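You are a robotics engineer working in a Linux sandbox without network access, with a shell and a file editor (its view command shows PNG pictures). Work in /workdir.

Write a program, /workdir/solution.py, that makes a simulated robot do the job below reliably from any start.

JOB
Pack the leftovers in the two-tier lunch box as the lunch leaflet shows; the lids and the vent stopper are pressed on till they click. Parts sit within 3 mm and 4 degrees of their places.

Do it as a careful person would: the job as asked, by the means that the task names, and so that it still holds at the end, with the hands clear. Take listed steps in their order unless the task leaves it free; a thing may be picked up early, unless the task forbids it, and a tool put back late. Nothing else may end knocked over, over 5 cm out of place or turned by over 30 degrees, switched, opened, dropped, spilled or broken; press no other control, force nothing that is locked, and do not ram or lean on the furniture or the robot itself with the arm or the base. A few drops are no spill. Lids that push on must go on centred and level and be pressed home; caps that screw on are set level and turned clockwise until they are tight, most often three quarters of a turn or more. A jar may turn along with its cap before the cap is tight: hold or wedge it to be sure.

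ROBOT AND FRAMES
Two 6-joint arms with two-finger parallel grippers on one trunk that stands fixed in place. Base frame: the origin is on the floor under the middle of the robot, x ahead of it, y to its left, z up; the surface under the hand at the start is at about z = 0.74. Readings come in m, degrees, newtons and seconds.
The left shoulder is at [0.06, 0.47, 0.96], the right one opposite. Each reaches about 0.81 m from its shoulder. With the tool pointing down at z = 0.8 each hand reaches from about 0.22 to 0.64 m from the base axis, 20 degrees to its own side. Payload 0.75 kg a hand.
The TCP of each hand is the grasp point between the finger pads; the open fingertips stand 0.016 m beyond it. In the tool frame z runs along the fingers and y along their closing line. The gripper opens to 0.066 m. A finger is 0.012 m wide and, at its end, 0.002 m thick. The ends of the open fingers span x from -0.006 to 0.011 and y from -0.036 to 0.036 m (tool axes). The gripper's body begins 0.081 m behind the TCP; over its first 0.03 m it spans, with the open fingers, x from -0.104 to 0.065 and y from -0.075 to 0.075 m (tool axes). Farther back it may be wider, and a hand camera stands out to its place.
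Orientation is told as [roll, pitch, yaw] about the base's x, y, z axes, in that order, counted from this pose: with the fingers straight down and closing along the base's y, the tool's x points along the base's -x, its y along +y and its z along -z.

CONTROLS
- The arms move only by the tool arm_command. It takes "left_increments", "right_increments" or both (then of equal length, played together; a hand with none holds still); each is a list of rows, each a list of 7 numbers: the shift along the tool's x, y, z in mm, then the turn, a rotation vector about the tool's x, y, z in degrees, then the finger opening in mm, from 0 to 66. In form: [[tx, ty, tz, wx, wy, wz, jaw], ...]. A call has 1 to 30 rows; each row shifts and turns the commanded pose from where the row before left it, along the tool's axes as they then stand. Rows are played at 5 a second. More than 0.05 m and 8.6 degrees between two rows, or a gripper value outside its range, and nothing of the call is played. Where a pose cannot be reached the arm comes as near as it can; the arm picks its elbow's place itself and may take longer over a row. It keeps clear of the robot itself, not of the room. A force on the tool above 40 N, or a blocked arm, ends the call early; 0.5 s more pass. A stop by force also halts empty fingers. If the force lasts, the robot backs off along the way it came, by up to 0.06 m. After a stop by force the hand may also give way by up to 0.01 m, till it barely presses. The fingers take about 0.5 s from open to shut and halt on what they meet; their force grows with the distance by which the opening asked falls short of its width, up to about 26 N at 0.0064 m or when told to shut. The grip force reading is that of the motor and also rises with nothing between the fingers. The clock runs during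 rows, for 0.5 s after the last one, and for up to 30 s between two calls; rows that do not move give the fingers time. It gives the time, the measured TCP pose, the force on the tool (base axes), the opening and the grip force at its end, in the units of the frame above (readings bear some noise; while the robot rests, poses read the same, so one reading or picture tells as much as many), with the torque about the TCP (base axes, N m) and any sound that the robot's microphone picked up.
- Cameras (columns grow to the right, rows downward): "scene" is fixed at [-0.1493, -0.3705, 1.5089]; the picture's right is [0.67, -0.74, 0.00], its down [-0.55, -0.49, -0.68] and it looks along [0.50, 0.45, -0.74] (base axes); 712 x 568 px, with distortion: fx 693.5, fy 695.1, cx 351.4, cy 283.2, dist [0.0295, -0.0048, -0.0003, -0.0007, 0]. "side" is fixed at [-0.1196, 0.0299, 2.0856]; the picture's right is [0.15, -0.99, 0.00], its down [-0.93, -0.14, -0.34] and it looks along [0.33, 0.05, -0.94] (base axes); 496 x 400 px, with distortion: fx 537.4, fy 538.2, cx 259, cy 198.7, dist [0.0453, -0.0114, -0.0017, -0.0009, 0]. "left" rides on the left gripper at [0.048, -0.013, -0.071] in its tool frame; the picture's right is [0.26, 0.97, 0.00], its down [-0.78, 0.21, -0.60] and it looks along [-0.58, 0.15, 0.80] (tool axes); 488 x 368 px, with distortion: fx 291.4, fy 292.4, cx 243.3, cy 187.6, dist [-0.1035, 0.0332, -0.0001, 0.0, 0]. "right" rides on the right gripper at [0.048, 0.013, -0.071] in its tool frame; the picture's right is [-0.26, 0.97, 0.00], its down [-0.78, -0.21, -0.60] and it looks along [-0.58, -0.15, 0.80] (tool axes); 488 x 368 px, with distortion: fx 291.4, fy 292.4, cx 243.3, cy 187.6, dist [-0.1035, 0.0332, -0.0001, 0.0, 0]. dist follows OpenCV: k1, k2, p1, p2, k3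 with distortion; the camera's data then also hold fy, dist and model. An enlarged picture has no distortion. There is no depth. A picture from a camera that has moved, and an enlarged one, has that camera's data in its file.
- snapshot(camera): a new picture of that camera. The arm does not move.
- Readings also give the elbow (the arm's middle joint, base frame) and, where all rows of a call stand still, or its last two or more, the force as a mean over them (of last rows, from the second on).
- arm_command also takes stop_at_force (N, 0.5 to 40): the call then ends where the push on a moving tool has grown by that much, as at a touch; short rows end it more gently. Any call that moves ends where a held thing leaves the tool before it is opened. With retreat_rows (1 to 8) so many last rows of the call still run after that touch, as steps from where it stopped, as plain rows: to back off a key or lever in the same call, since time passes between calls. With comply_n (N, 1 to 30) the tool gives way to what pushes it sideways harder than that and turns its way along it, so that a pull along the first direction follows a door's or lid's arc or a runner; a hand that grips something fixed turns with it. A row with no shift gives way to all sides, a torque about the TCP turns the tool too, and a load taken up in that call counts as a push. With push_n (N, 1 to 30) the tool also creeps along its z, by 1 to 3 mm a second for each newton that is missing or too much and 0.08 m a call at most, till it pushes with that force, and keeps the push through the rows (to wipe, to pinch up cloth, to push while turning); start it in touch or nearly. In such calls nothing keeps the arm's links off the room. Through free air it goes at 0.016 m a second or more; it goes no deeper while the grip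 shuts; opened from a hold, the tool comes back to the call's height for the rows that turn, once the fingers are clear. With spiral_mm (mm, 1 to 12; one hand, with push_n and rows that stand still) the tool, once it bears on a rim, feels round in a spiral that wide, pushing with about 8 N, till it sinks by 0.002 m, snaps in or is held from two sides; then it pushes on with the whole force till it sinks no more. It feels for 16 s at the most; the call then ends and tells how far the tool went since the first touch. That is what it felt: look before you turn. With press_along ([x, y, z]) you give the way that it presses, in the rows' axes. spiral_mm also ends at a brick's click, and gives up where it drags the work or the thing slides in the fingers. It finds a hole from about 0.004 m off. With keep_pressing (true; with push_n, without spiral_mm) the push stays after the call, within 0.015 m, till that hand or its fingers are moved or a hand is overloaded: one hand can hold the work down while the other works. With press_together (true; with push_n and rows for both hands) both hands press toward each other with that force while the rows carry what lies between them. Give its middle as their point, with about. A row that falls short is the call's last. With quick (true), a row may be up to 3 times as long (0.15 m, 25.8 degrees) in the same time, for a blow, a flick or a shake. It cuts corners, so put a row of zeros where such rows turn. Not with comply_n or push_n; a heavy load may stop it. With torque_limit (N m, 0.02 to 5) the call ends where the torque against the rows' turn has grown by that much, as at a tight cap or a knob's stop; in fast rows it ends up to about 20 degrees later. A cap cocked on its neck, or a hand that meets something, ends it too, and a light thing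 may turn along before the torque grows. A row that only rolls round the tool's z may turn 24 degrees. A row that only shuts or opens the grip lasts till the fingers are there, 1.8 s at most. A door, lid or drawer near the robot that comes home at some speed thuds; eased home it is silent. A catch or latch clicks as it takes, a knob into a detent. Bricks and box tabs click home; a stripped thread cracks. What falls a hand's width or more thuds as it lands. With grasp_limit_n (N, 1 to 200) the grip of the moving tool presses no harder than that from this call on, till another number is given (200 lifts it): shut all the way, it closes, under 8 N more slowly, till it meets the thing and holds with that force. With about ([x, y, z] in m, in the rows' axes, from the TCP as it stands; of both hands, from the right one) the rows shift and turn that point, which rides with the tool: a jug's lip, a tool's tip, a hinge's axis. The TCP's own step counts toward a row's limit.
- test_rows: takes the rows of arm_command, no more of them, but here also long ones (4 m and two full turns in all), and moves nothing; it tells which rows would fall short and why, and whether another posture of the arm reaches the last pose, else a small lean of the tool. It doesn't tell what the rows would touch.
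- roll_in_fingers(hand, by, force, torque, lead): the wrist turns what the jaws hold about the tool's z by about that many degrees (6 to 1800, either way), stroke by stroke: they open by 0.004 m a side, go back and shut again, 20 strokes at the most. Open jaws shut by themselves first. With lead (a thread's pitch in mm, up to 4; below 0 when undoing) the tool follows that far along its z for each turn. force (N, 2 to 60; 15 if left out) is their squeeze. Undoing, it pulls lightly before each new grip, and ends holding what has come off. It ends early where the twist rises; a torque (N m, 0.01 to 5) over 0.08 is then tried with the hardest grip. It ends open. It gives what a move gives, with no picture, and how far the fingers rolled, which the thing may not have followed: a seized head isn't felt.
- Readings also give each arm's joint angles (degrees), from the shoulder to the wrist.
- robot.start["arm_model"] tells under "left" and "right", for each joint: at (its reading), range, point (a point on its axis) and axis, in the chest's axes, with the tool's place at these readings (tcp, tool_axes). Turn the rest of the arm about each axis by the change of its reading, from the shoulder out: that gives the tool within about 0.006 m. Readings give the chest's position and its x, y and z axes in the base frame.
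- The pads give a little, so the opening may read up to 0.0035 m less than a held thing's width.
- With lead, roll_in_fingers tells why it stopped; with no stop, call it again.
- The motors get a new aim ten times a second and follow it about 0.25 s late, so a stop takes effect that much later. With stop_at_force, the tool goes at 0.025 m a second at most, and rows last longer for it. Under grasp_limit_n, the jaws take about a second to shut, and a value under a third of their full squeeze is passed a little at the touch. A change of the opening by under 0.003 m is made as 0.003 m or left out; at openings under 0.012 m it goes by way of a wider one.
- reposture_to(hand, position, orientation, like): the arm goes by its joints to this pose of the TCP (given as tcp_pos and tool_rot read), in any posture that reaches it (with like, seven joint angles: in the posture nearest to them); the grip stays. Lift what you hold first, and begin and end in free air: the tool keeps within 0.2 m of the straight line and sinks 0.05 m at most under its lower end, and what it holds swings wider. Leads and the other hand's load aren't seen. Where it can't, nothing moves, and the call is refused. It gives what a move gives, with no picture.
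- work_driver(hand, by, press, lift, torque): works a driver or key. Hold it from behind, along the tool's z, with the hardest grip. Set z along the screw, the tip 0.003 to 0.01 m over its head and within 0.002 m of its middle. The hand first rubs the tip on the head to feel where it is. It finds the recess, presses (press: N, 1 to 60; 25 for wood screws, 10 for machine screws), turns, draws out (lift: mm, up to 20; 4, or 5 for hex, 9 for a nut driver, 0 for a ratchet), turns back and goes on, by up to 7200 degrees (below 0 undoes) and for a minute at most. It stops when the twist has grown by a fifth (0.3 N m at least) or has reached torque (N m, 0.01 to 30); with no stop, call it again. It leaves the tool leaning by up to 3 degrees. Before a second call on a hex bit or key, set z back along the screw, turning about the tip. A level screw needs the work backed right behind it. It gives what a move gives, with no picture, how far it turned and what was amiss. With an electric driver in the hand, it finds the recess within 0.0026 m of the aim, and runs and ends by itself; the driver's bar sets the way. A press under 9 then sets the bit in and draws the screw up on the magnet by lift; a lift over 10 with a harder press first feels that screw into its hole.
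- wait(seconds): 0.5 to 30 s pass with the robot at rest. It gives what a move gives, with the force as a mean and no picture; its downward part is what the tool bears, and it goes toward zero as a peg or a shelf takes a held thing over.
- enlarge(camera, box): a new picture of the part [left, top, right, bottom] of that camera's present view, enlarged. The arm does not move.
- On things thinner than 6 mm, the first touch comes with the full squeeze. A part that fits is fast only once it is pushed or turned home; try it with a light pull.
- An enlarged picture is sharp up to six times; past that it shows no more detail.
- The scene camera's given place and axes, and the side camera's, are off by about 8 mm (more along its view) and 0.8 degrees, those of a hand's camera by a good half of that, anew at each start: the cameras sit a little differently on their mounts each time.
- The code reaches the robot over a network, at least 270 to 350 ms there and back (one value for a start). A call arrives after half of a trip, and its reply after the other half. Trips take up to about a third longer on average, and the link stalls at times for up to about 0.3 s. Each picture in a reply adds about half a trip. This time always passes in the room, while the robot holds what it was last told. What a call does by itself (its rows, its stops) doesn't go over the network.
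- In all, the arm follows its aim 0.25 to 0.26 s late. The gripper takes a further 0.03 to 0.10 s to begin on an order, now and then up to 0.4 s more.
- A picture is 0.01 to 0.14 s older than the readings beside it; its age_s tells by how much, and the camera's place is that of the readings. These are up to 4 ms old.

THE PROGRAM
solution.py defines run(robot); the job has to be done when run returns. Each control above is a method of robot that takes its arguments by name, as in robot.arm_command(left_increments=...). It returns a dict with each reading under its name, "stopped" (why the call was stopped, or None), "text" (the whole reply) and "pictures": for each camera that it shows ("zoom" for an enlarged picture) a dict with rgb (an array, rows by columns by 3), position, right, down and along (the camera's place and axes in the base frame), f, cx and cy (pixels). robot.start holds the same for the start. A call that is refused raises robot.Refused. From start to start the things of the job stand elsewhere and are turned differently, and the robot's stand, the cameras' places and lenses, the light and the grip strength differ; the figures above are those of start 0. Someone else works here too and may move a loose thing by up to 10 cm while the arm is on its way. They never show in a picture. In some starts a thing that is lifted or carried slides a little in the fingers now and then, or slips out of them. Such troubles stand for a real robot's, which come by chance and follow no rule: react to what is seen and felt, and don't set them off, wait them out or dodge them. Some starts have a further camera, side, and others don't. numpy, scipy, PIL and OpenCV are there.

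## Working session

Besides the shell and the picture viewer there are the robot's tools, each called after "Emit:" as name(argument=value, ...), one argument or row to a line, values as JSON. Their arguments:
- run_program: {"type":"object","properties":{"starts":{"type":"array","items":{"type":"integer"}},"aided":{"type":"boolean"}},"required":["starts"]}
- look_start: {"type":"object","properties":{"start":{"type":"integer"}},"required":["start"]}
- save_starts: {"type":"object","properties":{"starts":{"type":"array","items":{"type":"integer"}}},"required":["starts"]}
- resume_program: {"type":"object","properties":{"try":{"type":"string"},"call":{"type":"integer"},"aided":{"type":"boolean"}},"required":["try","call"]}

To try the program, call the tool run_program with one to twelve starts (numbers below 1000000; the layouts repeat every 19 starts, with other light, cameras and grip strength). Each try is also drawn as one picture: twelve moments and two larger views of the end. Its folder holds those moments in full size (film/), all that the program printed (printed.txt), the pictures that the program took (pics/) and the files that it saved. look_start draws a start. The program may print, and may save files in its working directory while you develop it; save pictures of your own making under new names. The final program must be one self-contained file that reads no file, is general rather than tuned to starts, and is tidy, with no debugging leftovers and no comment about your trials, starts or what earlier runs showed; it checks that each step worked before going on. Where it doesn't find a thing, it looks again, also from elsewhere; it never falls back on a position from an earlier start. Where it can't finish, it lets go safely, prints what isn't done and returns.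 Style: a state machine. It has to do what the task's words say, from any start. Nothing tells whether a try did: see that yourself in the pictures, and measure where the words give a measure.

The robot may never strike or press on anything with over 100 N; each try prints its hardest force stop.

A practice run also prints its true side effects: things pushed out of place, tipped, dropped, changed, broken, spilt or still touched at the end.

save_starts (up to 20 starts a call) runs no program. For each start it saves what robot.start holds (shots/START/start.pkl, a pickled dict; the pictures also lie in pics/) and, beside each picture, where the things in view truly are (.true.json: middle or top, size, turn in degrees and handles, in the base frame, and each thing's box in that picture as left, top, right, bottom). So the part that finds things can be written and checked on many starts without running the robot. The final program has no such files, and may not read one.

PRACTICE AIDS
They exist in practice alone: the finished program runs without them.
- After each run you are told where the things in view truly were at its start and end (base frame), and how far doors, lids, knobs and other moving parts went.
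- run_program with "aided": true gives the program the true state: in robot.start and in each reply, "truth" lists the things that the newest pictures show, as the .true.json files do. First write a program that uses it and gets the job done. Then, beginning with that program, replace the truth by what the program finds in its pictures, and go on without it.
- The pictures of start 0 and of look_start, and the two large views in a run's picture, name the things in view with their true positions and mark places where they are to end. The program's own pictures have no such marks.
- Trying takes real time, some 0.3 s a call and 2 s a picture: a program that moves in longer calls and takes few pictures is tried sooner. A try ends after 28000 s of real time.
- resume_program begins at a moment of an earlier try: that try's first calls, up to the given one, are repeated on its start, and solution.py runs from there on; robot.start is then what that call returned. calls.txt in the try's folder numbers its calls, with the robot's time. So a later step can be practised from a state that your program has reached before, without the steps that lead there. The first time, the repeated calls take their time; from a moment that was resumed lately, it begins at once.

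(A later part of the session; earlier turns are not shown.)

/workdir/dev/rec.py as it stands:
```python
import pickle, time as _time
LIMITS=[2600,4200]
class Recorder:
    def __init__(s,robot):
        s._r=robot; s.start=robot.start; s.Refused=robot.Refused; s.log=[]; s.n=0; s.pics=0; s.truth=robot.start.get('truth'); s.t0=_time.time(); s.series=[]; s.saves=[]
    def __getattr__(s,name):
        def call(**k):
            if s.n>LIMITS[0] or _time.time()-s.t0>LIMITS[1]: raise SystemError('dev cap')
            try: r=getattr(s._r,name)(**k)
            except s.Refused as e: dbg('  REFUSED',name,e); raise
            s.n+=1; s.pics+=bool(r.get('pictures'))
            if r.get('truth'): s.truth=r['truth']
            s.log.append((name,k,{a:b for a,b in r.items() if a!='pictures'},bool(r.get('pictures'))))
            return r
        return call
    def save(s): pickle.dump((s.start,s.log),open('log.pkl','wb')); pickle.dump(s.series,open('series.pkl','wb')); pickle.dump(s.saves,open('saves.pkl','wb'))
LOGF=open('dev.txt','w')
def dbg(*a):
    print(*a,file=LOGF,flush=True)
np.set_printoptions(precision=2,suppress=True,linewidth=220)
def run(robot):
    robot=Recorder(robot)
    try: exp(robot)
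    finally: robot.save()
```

```bash
cd /workdir && for s in 0 2 3 4 7 9 11 12 13 16; do echo "== $s"; awk '/^> .* plum/{exit} /^>/{st=$2" "$3" "$4} /OFF|JAM|SETBACK|MISSES|EXC|OVERRULED|STOPPED|REFUSED/{print st":"$0}' runs/021_start$s/dev.txt | sed -E 's/\[\[.*//; s/  */ /g' | cut -c1-130; done
```

```text
== 0
carry rice ball: STOPPED stopped in row 6 (left hand): the held thing left the tool; the commanded pose is now the measured one
carry rice ball: EXC Interrupted stopped in row 6 (left hand): the held thing left the tool; the commanded pose is now the measure
carry rice ball: SETBACK 1 carry rice ball -> recover call 412
dropped rice ball: SETBACK 2 dropped rice ball -> search call 417
check rice ball: OFF rice ball [ 48.5 -32.1 4. ] yaw 0.0 TRUE [ 49.2 -33.3 4. ] yaw 0 tilt 0
carry upper tier: STOPPED stopped in row 5 (left hand): the held thing left the tool; the commanded pose is now the measured one
carry upper tier: EXC Interrupted stopped in row 5 (left hand): the held thing left the tool; the commanded pose is now the measur
carry upper tier: SETBACK 1 carry upper tier -> recover call 498
dropped upper tier: SETBACK 2 dropped upper tier -> search call 503
check sauce pot: MISSES sauce pot 0.27 1.00 [401.22 176.4 811.66] 
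check sauce pot: OVERRULED sauce pot 2.9
preview pot lid: MISSES upper tier 0.35 0.45 [367.97 127.01 815.62] 
preview pot lid: OVERRULED upper tier 2.2
carry pot lid: MISSES upper tier 0.29 0.32 [367.57 127.85 815.62] 
carry pot lid: OVERRULED upper tier 1.3
== 2
check chicken piece: OFF chicken piece [-52.5 -30.2 4. ] yaw 2.2 TRUE [-53.1 -30.8 4. ] yaw 1 tilt 0
check rice ball: OFF rice ball [ 49.8 -29.8 4. ] yaw 0.0 TRUE [ 49.8 -29.3 4. ] yaw 0 tilt 0
set_down divider call: JAM 517 entry 49 (-0.4 -0.6 16.5|-0.3 -0.1 0.1) F [-2.4 3. -0.2]
set_down divider call: JAM 531 entry 51 (0.3 -1.5 10.9|-0.5 -0.3 0.2) F [-1.4 1.9 5.6]
check sauce pot: MISSES sauce pot 0.00 1.00 [388.2 135.94 811.59] 
check sauce pot: OVERRULED sauce pot 4.8
preview pot lid: MISSES upper tier 0.37 0.39 [363.58 81.89 815.62] 
preview pot lid: OVERRULED upper tier 4.4
carry pot lid: MISSES upper tier 0.22 0.15 [363.02 81.79 815.62] 
carry pot lid: OVERRULED upper tier 5.0
preview pot lid: MISSES upper tier 0.19 0.43 [363.72 82.79 815.65] 
preview pot lid: OVERRULED upper tier 4.3
carry pot lid: MISSES upper tier 0.38 0.32 [363.72 81.92 815.67] 
carry pot lid: OVERRULED upper tier 4.3
preview fluted cup: MISSES upper tier 0.39 0.36 [361.39 80.57 815.66] 
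preview fluted cup: OVERRULED upper tier 6.8
set_down fluted cup: JAM 852 entry 25 (0.4 0.4 6.6|0.2 -0.1 0.2) F [ 0.2 -0.6 0.3]
carry fluted cup: MISSES upper tier 0.23 0.28 [362.56 80.88 815.68] 
carry fluted cup: OVERRULED upper tier 5.6
== 3
check spinach clump: OFF spinach clump [-53.2 -30.6 26. ] yaw 0.0 TRUE [-53.5 -30.9 26. ] yaw 0 tilt 0
check upper tier: OFF upper tier [ 3.3 0.2 48. ] yaw 0.1 TRUE [-1. -0. 48.] yaw 0 tilt 0
check sauce pot: MISSES sauce pot 0.00 1.00 [435.84 194.65 811.52] 
check sauce pot: OVERRULED sauce pot 2.0
check sauce pot: OFF sauce pot [-52.1 -32.4 10. ] yaw 0.0 TRUE [-52. -32. 10.] yaw 0 tilt 0
preview pot lid: MISSES upper tier 0.24 0.36 [404.61 144.72 815.49] 
preview pot lid: OVERRULED upper tier 2.4
carry pot lid: MISSES upper tier 0.35 0.28 [405.25 144.44 815.48] 
carry pot lid: OVERRULED upper tier 2.7
check closed pot: OFF closed pot [-53.4 -31.7 9.9] yaw 0.0 TRUE [-54. -30. 10.] yaw 0 tilt 0
carry fluted cup: MISSES upper tier 0.40 0.38 [404.86 142.51 815.5 ] 
carry fluted cup: OVERRULED upper tier 2.9
== 4
check chicken piece: OFF chicken piece [-52.1 29. 4. ] yaw 0.9 TRUE [-53. 29. 4.] yaw 2 tilt 0
check chicken piece: OFF chicken piece [-52.5 -30.2 4. ] yaw 2.1 TRUE [-53. -30. 4.] yaw 2 tilt 0
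check sauce pot: MISSES sauce pot 0.00 1.00 [356.78 147.04 811.47] 
check sauce pot: OVERRULED sauce pot 3.8
check sauce pot: OFF sauce pot [-53.1 -30. 10. ] yaw 0.0 TRUE [-52.5 -29.1 10. ] yaw 0 tilt 0
check closed pot: OFF closed pot [-52.8 30. 10. ] yaw 0.0 TRUE [-52.5 30.9 10. ] yaw 0 tilt 0
preview pot lid: MISSES upper tier 0.31 0.44 [327.16 95.5 815.48] 
preview pot lid: OVERRULED upper tier 4.0
carry pot lid: MISSES upper tier 0.29 0.32 [327.05 95.31 815.49] 
carry pot lid: OVERRULED upper tier 3.8
carry fluted cup: MISSES upper tier 0.19 0.44 [326.18 93.61 815.49] 
carry fluted cup: OVERRULED upper tier 3.8
carry fluted cup: MISSES upper tier 0.28 0.26 [326.23 93.53 815.5 ] 
carry fluted cup: OVERRULED upper tier 3.8
== 7
check spinach clump: OFF spinach clump [-49.6 29.1 26. ] yaw 0.0 TRUE [-49.2 29.6 26. ] yaw 0 tilt 0
check sauce pot: MISSES sauce pot 0.00 1.00 [405.57 272.77 812.08] 
check sauce pot: OVERRULED sauce pot 7.0
check closed pot: OFF closed pot [-51.7 -33.6 10. ] yaw 0.0 TRUE [-51.8 -33.7 10. ] yaw 0 tilt 0
== 9
approach chicken piece: MISSES chicken piece 0.10 1.00 [230.97 -97.39 754.86] 
approach chicken piece: SETBACK 1 approach chicken piece -> search call 80
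check spinach clump: OFF spinach clump [-49.6 -29.7 26. ] yaw 0.0 TRUE [-50.1 -30.3 26. ] yaw 0 tilt 0
check closed pot: OFF closed pot [-52.4 -29.5 10. ] yaw 0.0 TRUE [-51. -28.2 10. ] yaw 0 tilt 0
check closed pot: OFF closed pot [-52. -32.8 10. ] yaw 0.0 TRUE [-50.1 -31.3 10. ] yaw 0 tilt 0
== 11
preview divider call: MISSES lower tier 0.02 0.54 [467.58 78.39 767.64] 
preview divider call: SETBACK 1 preview divider -> find_box call 40
check chicken piece: OFF chicken piece [-49.7 29.5 4. ] yaw 2.5 TRUE [-49.4 30. 4. ] yaw 3 tilt 0
approach chicken piece: MISSES chicken piece 0.37 1.00 [572.81 108.56 755.64] 
approach chicken piece: OVERRULED chicken piece 9.4
set_down chicken piece: JAM 196 entry 45 (1.0 -0.2 7.0|-0.0 -0.1 0.2) F [-7. 4. -0.6]
check rice ball: OFF rice ball [49.6 29.8 4. ] yaw 0.0 TRUE [49.6 29.4 4. ] yaw 0 tilt 0
check sauce pot: OFF sauce pot [-51.1 28.9 10. ] yaw 0.0 TRUE [-50.7 28.7 10. ] yaw 0 tilt 0
preview pot lid: MISSES upper tier 0.35 0.33 [535.71 62.59 815.55] 
preview pot lid: OVERRULED upper tier 10.8
carry pot lid: MISSES upper tier 0.33 0.26 [535.75 62.98 815.55] 
carry pot lid: OVERRULED upper tier 10.4
check closed pot: OFF closed pot [-49.6 -33.2 9.8] yaw 0.0 TRUE [-50.1 -35.5 10. ] yaw 0 tilt 0
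set_down fluted cup: JAM 893 entry 25 (0.1 -0.4 6.6|-0.2 -0.3 -0.1) F [-0.1 -0.4 -0.4]
carry fluted cup: MISSES upper tier 0.29 0.40 [533.13 63.63 815.58] 
carry fluted cup: SETBACK 1 carry fluted cup -> put_back call 896
check fluted cup: OFF fluted cup [50.4 27.8 10. ] yaw 0.0 TRUE [50.8 27.5 9.5] yaw 0 tilt 0
carry fluted cup: MISSES upper tier 0.39 0.40 [533.64 64.5 815.65] 
carry fluted cup: OVERRULED upper tier 10.5
carry fluted cup: MISSES upper tier 0.34 0.48 [534.31 63.5 815.63] 
carry fluted cup: OVERRULED upper tier 10.8
carry fluted cup: MISSES upper tier 0.30 0.28 [533.94 62.55 815.64] 
carry fluted cup: SETBACK 1 carry fluted cup -> put_back call 1021
preview fluted cup: MISSES upper tier 0.28 0.19 [534.87 63.25 815.65] 
preview fluted cup: OVERRULED upper tier 10.7
check fluted cup: OFF fluted cup [ 50.6 -32.8 10. ] yaw 0.0 TRUE [ 50. -32.8 9.5] yaw 0 tilt 0
== 12
check chicken piece: OFF chicken piece [-50.4 -28.8 4. ] yaw -0.9 TRUE [-50.6 -29.5 4. ] yaw -1 tilt 0
check spinach clump: OFF spinach clump [-52.2 28.9 26. ] yaw 0.0 TRUE [-51.7 28.6 26. ] yaw 0 tilt 0
check spinach clump: OFF spinach clump [-47.9 30.6 26. ] yaw 0.0 TRUE [-46.8 30. 26. ] yaw 0 tilt 0
check rice ball: MISSES rice ball 0.29 1.00 [434.96 -24.26 760.56] 
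check rice ball: OVERRULED rice ball 5.2
check rice ball: MISSES rice ball 0.25 1.00 [441.5 37.52 760.56] 
check rice ball: OVERRULED rice ball 4.3
check rice ball: OFF rice ball [52.7 30.6 4. ] yaw 0.0 TRUE [53.3 32.8 4. ] yaw 0 tilt 0
check rice ball: MISSES rice ball 0.29 1.00 [439.55 39.2 760.56] 
check rice ball: OVERRULED rice ball 5.4
check closed pot: OFF closed pot [-52.9 -34.8 9.9] yaw 0.0 TRUE [-53.3 -33.8 10. ] yaw 0 tilt 0
approach closed pot: MISSES closed pot 0.31 0.92 [333.79 -17.67 812.3 ] []
approach closed pot: OVERRULED closed pot 4.3
preview fluted cup: MISSES upper tier 0.25 0.68 [388.45 12.27 815.56] 
preview fluted cup: OVERRULED upper tier 5.5
preview fluted cup: MISSES upper tier 0.15 0.23 [389.06 12.54 815.57] 
preview fluted cup: OVERRULED upper tier 5.6
carry fluted cup: MISSES upper tier 0.15 0.38 [388.77 13.53 815.57] 
carry fluted cup: OVERRULED upper tier 6.6
check fluted cup: OFF fluted cup [ 52.4 -29.7 10. ] yaw 0.0 TRUE [ 51.8 -29.6 9.5] yaw 0 tilt 0
== 13
check spinach clump: OFF spinach clump [-48.9 -31.6 26. ] yaw 0.0 TRUE [-48.5 -31.9 26. ] yaw 0 tilt 0
check rice ball: OFF rice ball [ 48.8 -28.9 4. ] yaw 0.0 TRUE [ 49.5 -30.1 4. ] yaw 0 tilt 0
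check rice ball: OFF rice ball [ 51.9 -28.8 4. ] yaw 0.0 TRUE [ 52.5 -30.1 4. ] yaw 0 tilt 0
check sauce pot: MISSES sauce pot 0.00 1.00 [394.11 177.09 811.62] 
check sauce pot: OVERRULED sauce pot 8.5
preview sauce pot: MISSES upper tier 0.39 0.80 [363.32 125.58 815.61] 
preview sauce pot: OVERRULED upper tier 7.2
preview sauce pot: MISSES upper tier 0.05 0.45 [363.64 125.44 815.61] 
preview sauce pot: OVERRULED upper tier 7.5
check closed pot: OFF closed pot [-50.9 27.3 10. ] yaw 0.0 TRUE [-51. 27. 10.] yaw 0 tilt 0
preview pot lid: MISSES upper tier 0.26 0.51 [364.47 127.36 815.7 ] 
preview pot lid: OVERRULED upper tier 6.4
check fluted cup: OFF fluted cup [50.8 28.6 10. ] yaw 0.0 TRUE [52. 29. 9.5] yaw 0 tilt 0
dropped fluted cup: SETBACK 1 dropped fluted cup -> search call 1060
== 16
check chicken piece: OFF chicken piece [-49.5 -30.1 4. ] yaw 1.3 TRUE [-50.5 -30.6 4. ] yaw 2 tilt 0
check chicken piece: OFF chicken piece [-49.6 29.5 4. ] yaw 3.9 TRUE [-51.1 29.2 4. ] yaw 4 tilt 0
check spinach clump: OFF spinach clump [-49.2 -30.5 26. ] yaw 0.0 TRUE [-49. -32.2 26. ] yaw 0 tilt 0
check spinach clump: OFF spinach clump [-49.1 31.2 26. ] yaw 0.0 TRUE [-50.4 31.1 26. ] yaw 0 tilt 0
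check sauce pot: OFF sauce pot [-50.1 -32.6 10. ] yaw 0.0 TRUE [-49.9 -32.3 10. ] yaw 0 tilt 0
check closed pot: OFF closed pot [-53.1 -31.3 9.8] yaw 0.0 TRUE [-51.4 -30.2 10. ] yaw 0 tilt 0
check closed pot: OFF closed pot [-52.9 -33.5 10. ] yaw 0.0 TRUE [-51.2 -32.5 10. ] yaw 0 tilt 0
check closed pot: OFF closed pot [-52.9 32. 9.9] yaw 0.0 TRUE [-51.9 32.7 10. ] yaw 0 tilt 0
check fluted cup: OFF fluted cup [50.7 28.2 10. ] yaw 0.0 TRUE [51.1 29.3 9.5] yaw 0 tilt 0
```

```bash
cd /workdir && awk '/^> .* plum/{f=1} f' runs/021_start7/dev.txt | sed -E 's/  */ /g' | cut -c1-170 | head -48; tail -5 runs/021_start7/printed.txt; tail -3 runs/021_start7/dev.txt; tail -3 runs/021_start7/calls.txt | cut -c1-400
```

```text
> plan plum call 712 t=1669
 leg right relay cost 3.6 pick [ 0. -10. 42.] place [283.89 7.46 772.5 ] [ 0. -10. 69.93] open 45 cpu 1.8
> approach plum call 715 t=1676
 look 717 cal (0.8 -0.9 0.4|-0.1 -0.1 -0.1) box (0.0 0.0 0.0|0.0 0.0 0.0) plu:32/32 +1
 look 719 cal (1.0 -0.9 1.4|0.0 -0.1 -0.1) box (0.0 0.0 0.0|0.0 0.0 0.0) plu:52/53 +1
> grasp plum call 719 t=1685
 settle 722 (-0.4 0.6 -0.4|-0.0 0.1 0.2) F [ 1.4 1.3 -0.6]
 settle 726 (0.7 0.6 1.3|0.1 -0.2 -0.1) F [ 3.1 2.3 -0.3]
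 gap 29.0 (0.7 0.0 0.8|0.0 0.0 0.0)
> carry plum call 728 t=1703
 load q0.78 seen0.71 (1.0 0.1 1.4|0.0 -0.0 0.0) gap 29.0
 look 730 cal (1.7 -2.1 -0.1|-0.5 -0.1 -0.1) box (-1.5 -1.1 -0.0|0.0 -0.0 -0.3) upp:31/36 flu:4/11 +2
 load q0.96 seen0.70 (1.1 -0.1 0.9|0.0 -0.0 0.0) gap 29.0
 look 732 cal (1.7 -2.0 -0.1|-0.4 -0.1 -0.0) box (-1.5 -1.1 -0.0|0.0 -0.0 -0.3) +0
> set_down plum call 732 t=1717
 settle 734 (-0.5 0.2 -0.6|0.1 0.2 0.0) F [ 1.3 2.9 -1.3]
 settle 735 (-0.5 0.0 -0.2|0.1 0.2 0.1) F [-1.1 -1.7 -1. ]
 lower 736 entry 3 (-0.1 0.4 0.9|0.1 0.1 0.1) F [ 2.1 3.8 -0.5]
> release plum call 736 t=1727
> plan plum call 739 t=1731
 leg left last cost 0.0 pick [ 0. 0. -65.07] place [461.03 162.15 828.29] [ 0. -0. -20.37] open 45 cpu 0.9
> preview plum call 741 t=1736
 look 743 cal (-0.5 -1.3 -2.0|0.1 0.0 -0.3) box (-0.2 0.8 0.0|-0.0 0.0 0.4) upp:94/132 +3
 look 745 cal (-1.1 -1.2 -1.1|0.1 0.1 -0.3) box (-0.5 1.3 0.0|-0.0 -0.0 0.4) clo:10/50 upp:31/45 +3
> approach plum call 745 t=1745
 look 747 cal (-0.0 -0.1 -0.3|0.0 -0.0 -0.1) box (0.0 0.0 0.0|0.0 0.0 0.0) plu:33/33 +2
 look 749 cal (-0.1 0.1 0.0|0.1 -0.0 -0.1) box (0.0 0.0 0.0|0.0 0.0 0.0) plu:56/56 +2
> grasp plum call 749 t=1752
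 settle 752 (-0.0 0.2 -0.0|0.2 0.0 -0.1) F [-2.3 5. -1. ]
 settle 754 (-0.0 0.0 0.8|0.1 0.1 -0.1) F [-2.5 5.6 -0.3]
 gap 29.7 (0.4 0.0 1.3|0.0 0.0 0.0)
> carry plum call 756 t=1764
 load q0.12 seen0.70 (-0.0 0.3 1.7|0.0 -0.0 -0.0) gap 29.7
 look 758 cal (-0.9 -1.1 -1.7|0.2 0.1 -0.3) box (-0.2 0.4 0.0|-0.0 0.0 0.0) upp:81/112 +3
 load q0.16 seen0.74 (-0.9 0.9 2.8|0.0 0.0 -0.0) gap 29.7
 look 760 cal (-1.2 -0.9 -1.6|0.2 0.1 -0.3) box (-0.4 0.3 0.0|-0.0 0.0 0.1) clo:7/48 upp:30/36 +3
> set_down plum call 760 t=1777
 settle 762 (-0.0 -0.1 -0.6|-0.1 0.0 -0.0) F [ 3.5 -2.2 -1.1]
 settle 768 (0.6 0.5 -0.8|0.1 -0.1 -0.2) F [ 5.1 -3.2 -1.3]
 lower 769 entry 27 (-0.2 0.2 1.0|0.0 0.0 0.0) F [-1.6 0. -1.3]
> release plum call 769 t=1801
> check plum call 772 t=1818
 look 774 cal (-0.2 -0.1 -0.4|0.0 0.0 0.0) box (0.7 -0.6 0.0|-0.0 0.0 0.3) div:4/47 flu:0/33 flu:0/24 upp:73/108 plu:2/24 +3
 look 775 cal (-0.3 -0.1 -0.4|0.0 0.1 0.0) box (0.7 -0.5 0.0|-0.0 0.0 0.3) div:8/84 flu:0/68 flu:0/53 upp:85/114 plu:0/43 +2
 MISSES plum 0.00 1.00 [455.29 165.49 815.2 ] [[0.413, 0.243, 1.008], [0.513, -0.146, 0.759]]
 SETBACK 1 check plum -> search call 775
 OFF plum [51. 28.6 11.2] yaw 0.0 TRUE [-18.9 -16.4 205.1] yaw 0 tilt 11
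 others
> sweep plum call 867 t=2186
  HEARD 869 thud, thud
> plan plum call 904 t=2268
902 1786.9 s arm_command
903 1787.2 s enlarge
904 1789.8 s arm_command
```

```bash
cd /workdir && awk '/RESULT plum/{n++} n==2' runs/021_start4/dev.txt | sed -E 's/  */ /g' | cut -c1-150 | grep -v "^ settle"
```

```text
 RESULT plum [ 51.1 -29.8 11.2] yaw 0.0 TRUE [ 51. -29. 10.1] yaw 0 tilt 139 corr 0 setb 9
> plan lid call 1423 t=3601
 leg left last cost 0.0 pick [ -0. -0. -90.23] place [325.5 89.18 868.1 ] [ 0. 0. -89.77] open 36 cpu 0.1
> preview lid call 1424 t=3603
 look 1426 cal (0.3 -0.2 -0.5|0.1 -0.2 0.1) box (1.3 1.5 -0.0|-0.0 0.0 0.4) flu:0/39 flu:0/41 upp:93/120 +5
 look 1428 cal (0.4 0.5 0.0|0.1 -0.2 0.2) box (1.3 1.5 -0.0|-0.0 0.0 0.2) flu:0/55 flu:0/50 upp:91/96 +5
> approach lid call 1428 t=3613
 look 1430 cal (-1.0 1.4 -1.6|0.2 0.3 0.2) box (0.1 -2.2 0.0|0.0 0.0 0.2) lid:131/131 flu:0/24 flu:0/24 upp:53/53 +5
 look 1432 cal (-1.5 1.9 -1.0|0.2 0.2 0.1) box (0.2 -2.2 0.0|0.0 0.0 0.1) lid:104/104 +0
> grasp lid call 1432 t=3627
 gap 21.1 (-0.1 0.0 -0.8|0.0 0.0 0.0)
> carry lid call 1439 t=3641
 load q0.84 seen0.17 (-0.2 0.2 -1.0|-0.3 -0.6 0.1) gap 21.1
 look 1441 cal (0.1 0.4 -0.1|0.1 -0.1 0.2) box (0.0 0.0 0.0|0.0 0.0 0.0) +1
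 load q1.00 seen0.17 (-0.8 0.1 -0.9|-0.1 -0.6 0.3) gap 21.1
 look 1443 cal (0.2 0.5 -0.1|0.1 -0.1 0.2) box (0.0 0.0 0.0|0.0 0.0 0.0) +1
> set_down lid call 1443 t=3655
 lower 1447 entry 11 (-0.3 0.5 0.4|0.0 0.2 -0.0) F [-2.3 3.5 -2.8]
> release lid call 1447 t=3673
> press lid call 1450 t=3680
 look 1452 cal (0.5 -0.0 -0.7|0.0 -0.0 0.1) box (0.6 -0.4 0.0|-0.0 -0.0 1.0) div:0/21 upp:27/119 lid:130/130 +1
 look 1454 cal (0.4 0.5 -0.3|0.0 -0.0 0.2) box (0.6 -0.4 0.0|-0.0 -0.0 0.9) div:0/37 upp:0/115 lid:107/115 +1
 lower 1462 entry 12 (1.1 -2.0 1.9|-0.5 0.0 0.0) F [ 1.8 -4.2 0.6]
 push 1463 8 (0.9 -1.6 -0.4|-0.4 -0.1 0.0) z 865.5 F [ 4.7 -5.9 11.5]
 push 1464 12 (0.8 -1.5 -0.1|-0.4 -0.1 0.0) z 865.4 F [ 2.1 -2.9 11.9]
 push 1465 16 (0.8 -1.5 -0.1|-0.4 -0.1 0.0) z 865.3 F [ 4. -4.7 17.9]
 push 1466 20 (0.7 -1.4 -0.2|-0.4 -0.1 0.0) z 865.1 F [ 0.6 -0.6 18.2]
 HEARD 1467 snap
 push 1467 24 (0.7 -1.2 -1.1|-0.3 -0.1 0.0) z 864.0 F [ 2.8 -4.6 24.5]
 push 1468 28 (0.6 -1.2 0.0|-0.3 -0.1 0.0) z 864.0 F [ 0.4 -1.4 29.8]
 push 1469 0 (0.0 0.1 0.5|0.0 0.1 0.0) z 864.5 F [-0.8 1.5 3.6]
> check lid call 1471 t=3735
 look 1473 cal (0.8 0.4 -2.6|0.3 0.0 0.2) box (-0.6 -0.0 0.0|-0.0 -0.0 -0.4) div:0/39 upp:58/134 lid:134/134 +0
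 look 1474 cal (0.6 -0.1 -3.2|0.2 0.1 0.2) box (-0.4 0.2 0.0|0.0 0.0 -0.6) div:0/66 upp:43/166 lid:156/156 +0
 others flu [49.5 32.8 10. ] [164. 101. -35.5] y; flu [ 52.3 -28.8 10.1] [164. 101. -35.5] y; plu [49.1 29.7 11.2] [49. 29. 9.1] ya;
> tick_off lid call 1474 t=3741
 RESULT lid [-2.2 0.2 44.8] yaw -0.1 corr 0 setb 0
 SETBACK 1 choose vent stopper -> search call 1474
> search vent stopper call 1474 t=3741
 look 1480 cal (0.0 0.0 0.0|0.0 0.0 0.0) box (0.0 0.0 0.0|0.0 0.0 0.0) +0
 look 1482 cal (0.0 0.0 0.0|0.0 0.0 0.0) box (0.0 0.0 0.0|0.0 0.0 0.0) +0
 look 1484 cal (0.0 0.0 0.0|0.0 0.0 0.0) box (0.0 0.0 0.0|0.0 0.0 0.0) +0
> plan vent stopper call 1484 t=3761
 leg right last cost 3.5 pick [ 0. -20. 44.23] place [326.76 96.04 890.63] [ 0. -20. 60.6] open 35 cpu 1.0
> preview vent stopper call 1485 t=3763
 look 1487 cal (0.8 0.6 1.0|0.2 -0.2 0.0) box (-0.5 -0.5 0.0|0.0 -0.0 -0.3) lid:90/90 +0
 look 1489 cal (1.2 1.1 -1.4|0.2 -0.2 0.0) box (-1.1 -1.7 0.0|0.0 -0.0 -0.3) lid:97/98 +0
> approach vent stopper call 1489 t=3772
 look 1491 cal (-0.0 -0.1 -0.1|-0.0 0.0 0.0) box (0.0 0.0 0.0|0.0 0.0 0.0) ven:23/24 +0
 look 1493 cal (1.3 -2.3 -0.8|-0.7 -0.4 0.0) box (0.0 0.0 0.0|0.0 0.0 0.0) ven:37/38 +0
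> grasp vent stopper call 1493 t=3781
 gap 19.4 (-0.3 0.0 0.1|0.0 0.0 0.0)
> carry vent stopper call 1501 t=3798
 load q0.88 seen0.55 (-0.0 -0.1 1.8|0.0 0.0 0.0) gap 19.4
 look 1503 cal (1.3 1.3 -1.2|0.2 -0.2 0.0) box (0.0 0.1 -0.0|0.0 -0.0 -0.0) lid:71/71 +0
 load q1.00 seen0.57 (-0.4 -0.1 2.6|-0.0 0.0 -0.0) gap 19.8
 look 1505 cal (1.1 1.0 -1.7|0.2 -0.2 0.0) box (-0.1 0.0 0.0|0.0 -0.0 0.0) lid:86/86 +0
> set_down vent stopper call 1505 t=3813
 lower 1511 entry 13 (-0.2 -0.5 0.6|-0.1 0.0 -0.2) F [-1.7 -3.2 0.1]
> release vent stopper call 1511 t=3845
> press vent stopper call 1514 t=3851
 look 1517 cal (0.3 -0.1 -1.5|0.1 0.1 0.0) box (-0.4 0.2 0.0|0.0 -0.0 -0.0) lid:119/119 ven:24/24 +0
 look 1519 cal (0.1 0.2 -1.8|0.1 0.1 0.1) box (-0.4 0.0 0.0|-0.0 -0.0 0.0) lid:139/141 ven:38/40 +0
 lower 1523 entry 12 (-0.3 -0.7 2.4|-0.3 -0.3 0.1) F [0.1 0.9 0.6]
 push 1524 8 (-0.9 0.3 -0.2|0.1 -0.2 0.1) z 901.5 F [-0.3 1.4 3.6]
 push 1525 12 (-0.8 0.1 -0.5|0.1 -0.2 0.1) z 901.0 F [-2.5 3.6 8.7]
 HEARD 1526 snap
 push 1526 16 (-0.2 0.2 -1.1|0.1 -0.2 0.1) z 899.9 F [ 0.3 0.4 19.6]
 push 1527 20 (-0.1 0.2 -0.1|0.1 -0.2 0.1) z 899.8 F [-1.3 3. 19.8]
 push 1528 0 (-0.1 0.1 0.5|0.1 0.0 0.0) z 900.3 F [-0.8 -0.2 -0.6]
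> check vent stopper call 1530 t=3901
 look 1532 cal (-0.6 -0.6 -1.5|0.1 0.2 -0.1) box (0.1 0.5 0.0|-0.0 0.0 -0.0) lid:135/137 ven:24/24 +0
 look 1533 cal (-0.5 -0.6 -2.4|0.2 0.2 -0.1) box (-0.2 0.8 0.0|-0.0 -0.0 -0.0) lid:247/247 ven:36/36 +0
 others
> tick_off vent stopper call 1533 t=3908
 RESULT vent stopper [ 0.3 0.2 29. ] yaw 0.0 corr 0 setb 1
> finish call 1533 t=3908
> report call 1536 t=3916
```

```bash
cd /workdir && wc -l src/* && cat build.sh
```

```text
   97 src/10_geometry.py
  280 src/20_arm.py
  180 src/30_shapes.py
  356 src/40_vision.py
   65 src/50_survey.py
  131 src/55_scene.py
  242 src/60_planning.py
   70 src/70_eyes.py
  480 src/80_job.py
 1901 total
#!/bin/bash
cd /workdir; cat src/*.py > w/lib.py
if [ -n "$1" ]; then cat w/lib.py dev/rec.py "$@" > solution.py; else cp w/lib.py solution.py; fi
python3 -m py_compile solution.py
```

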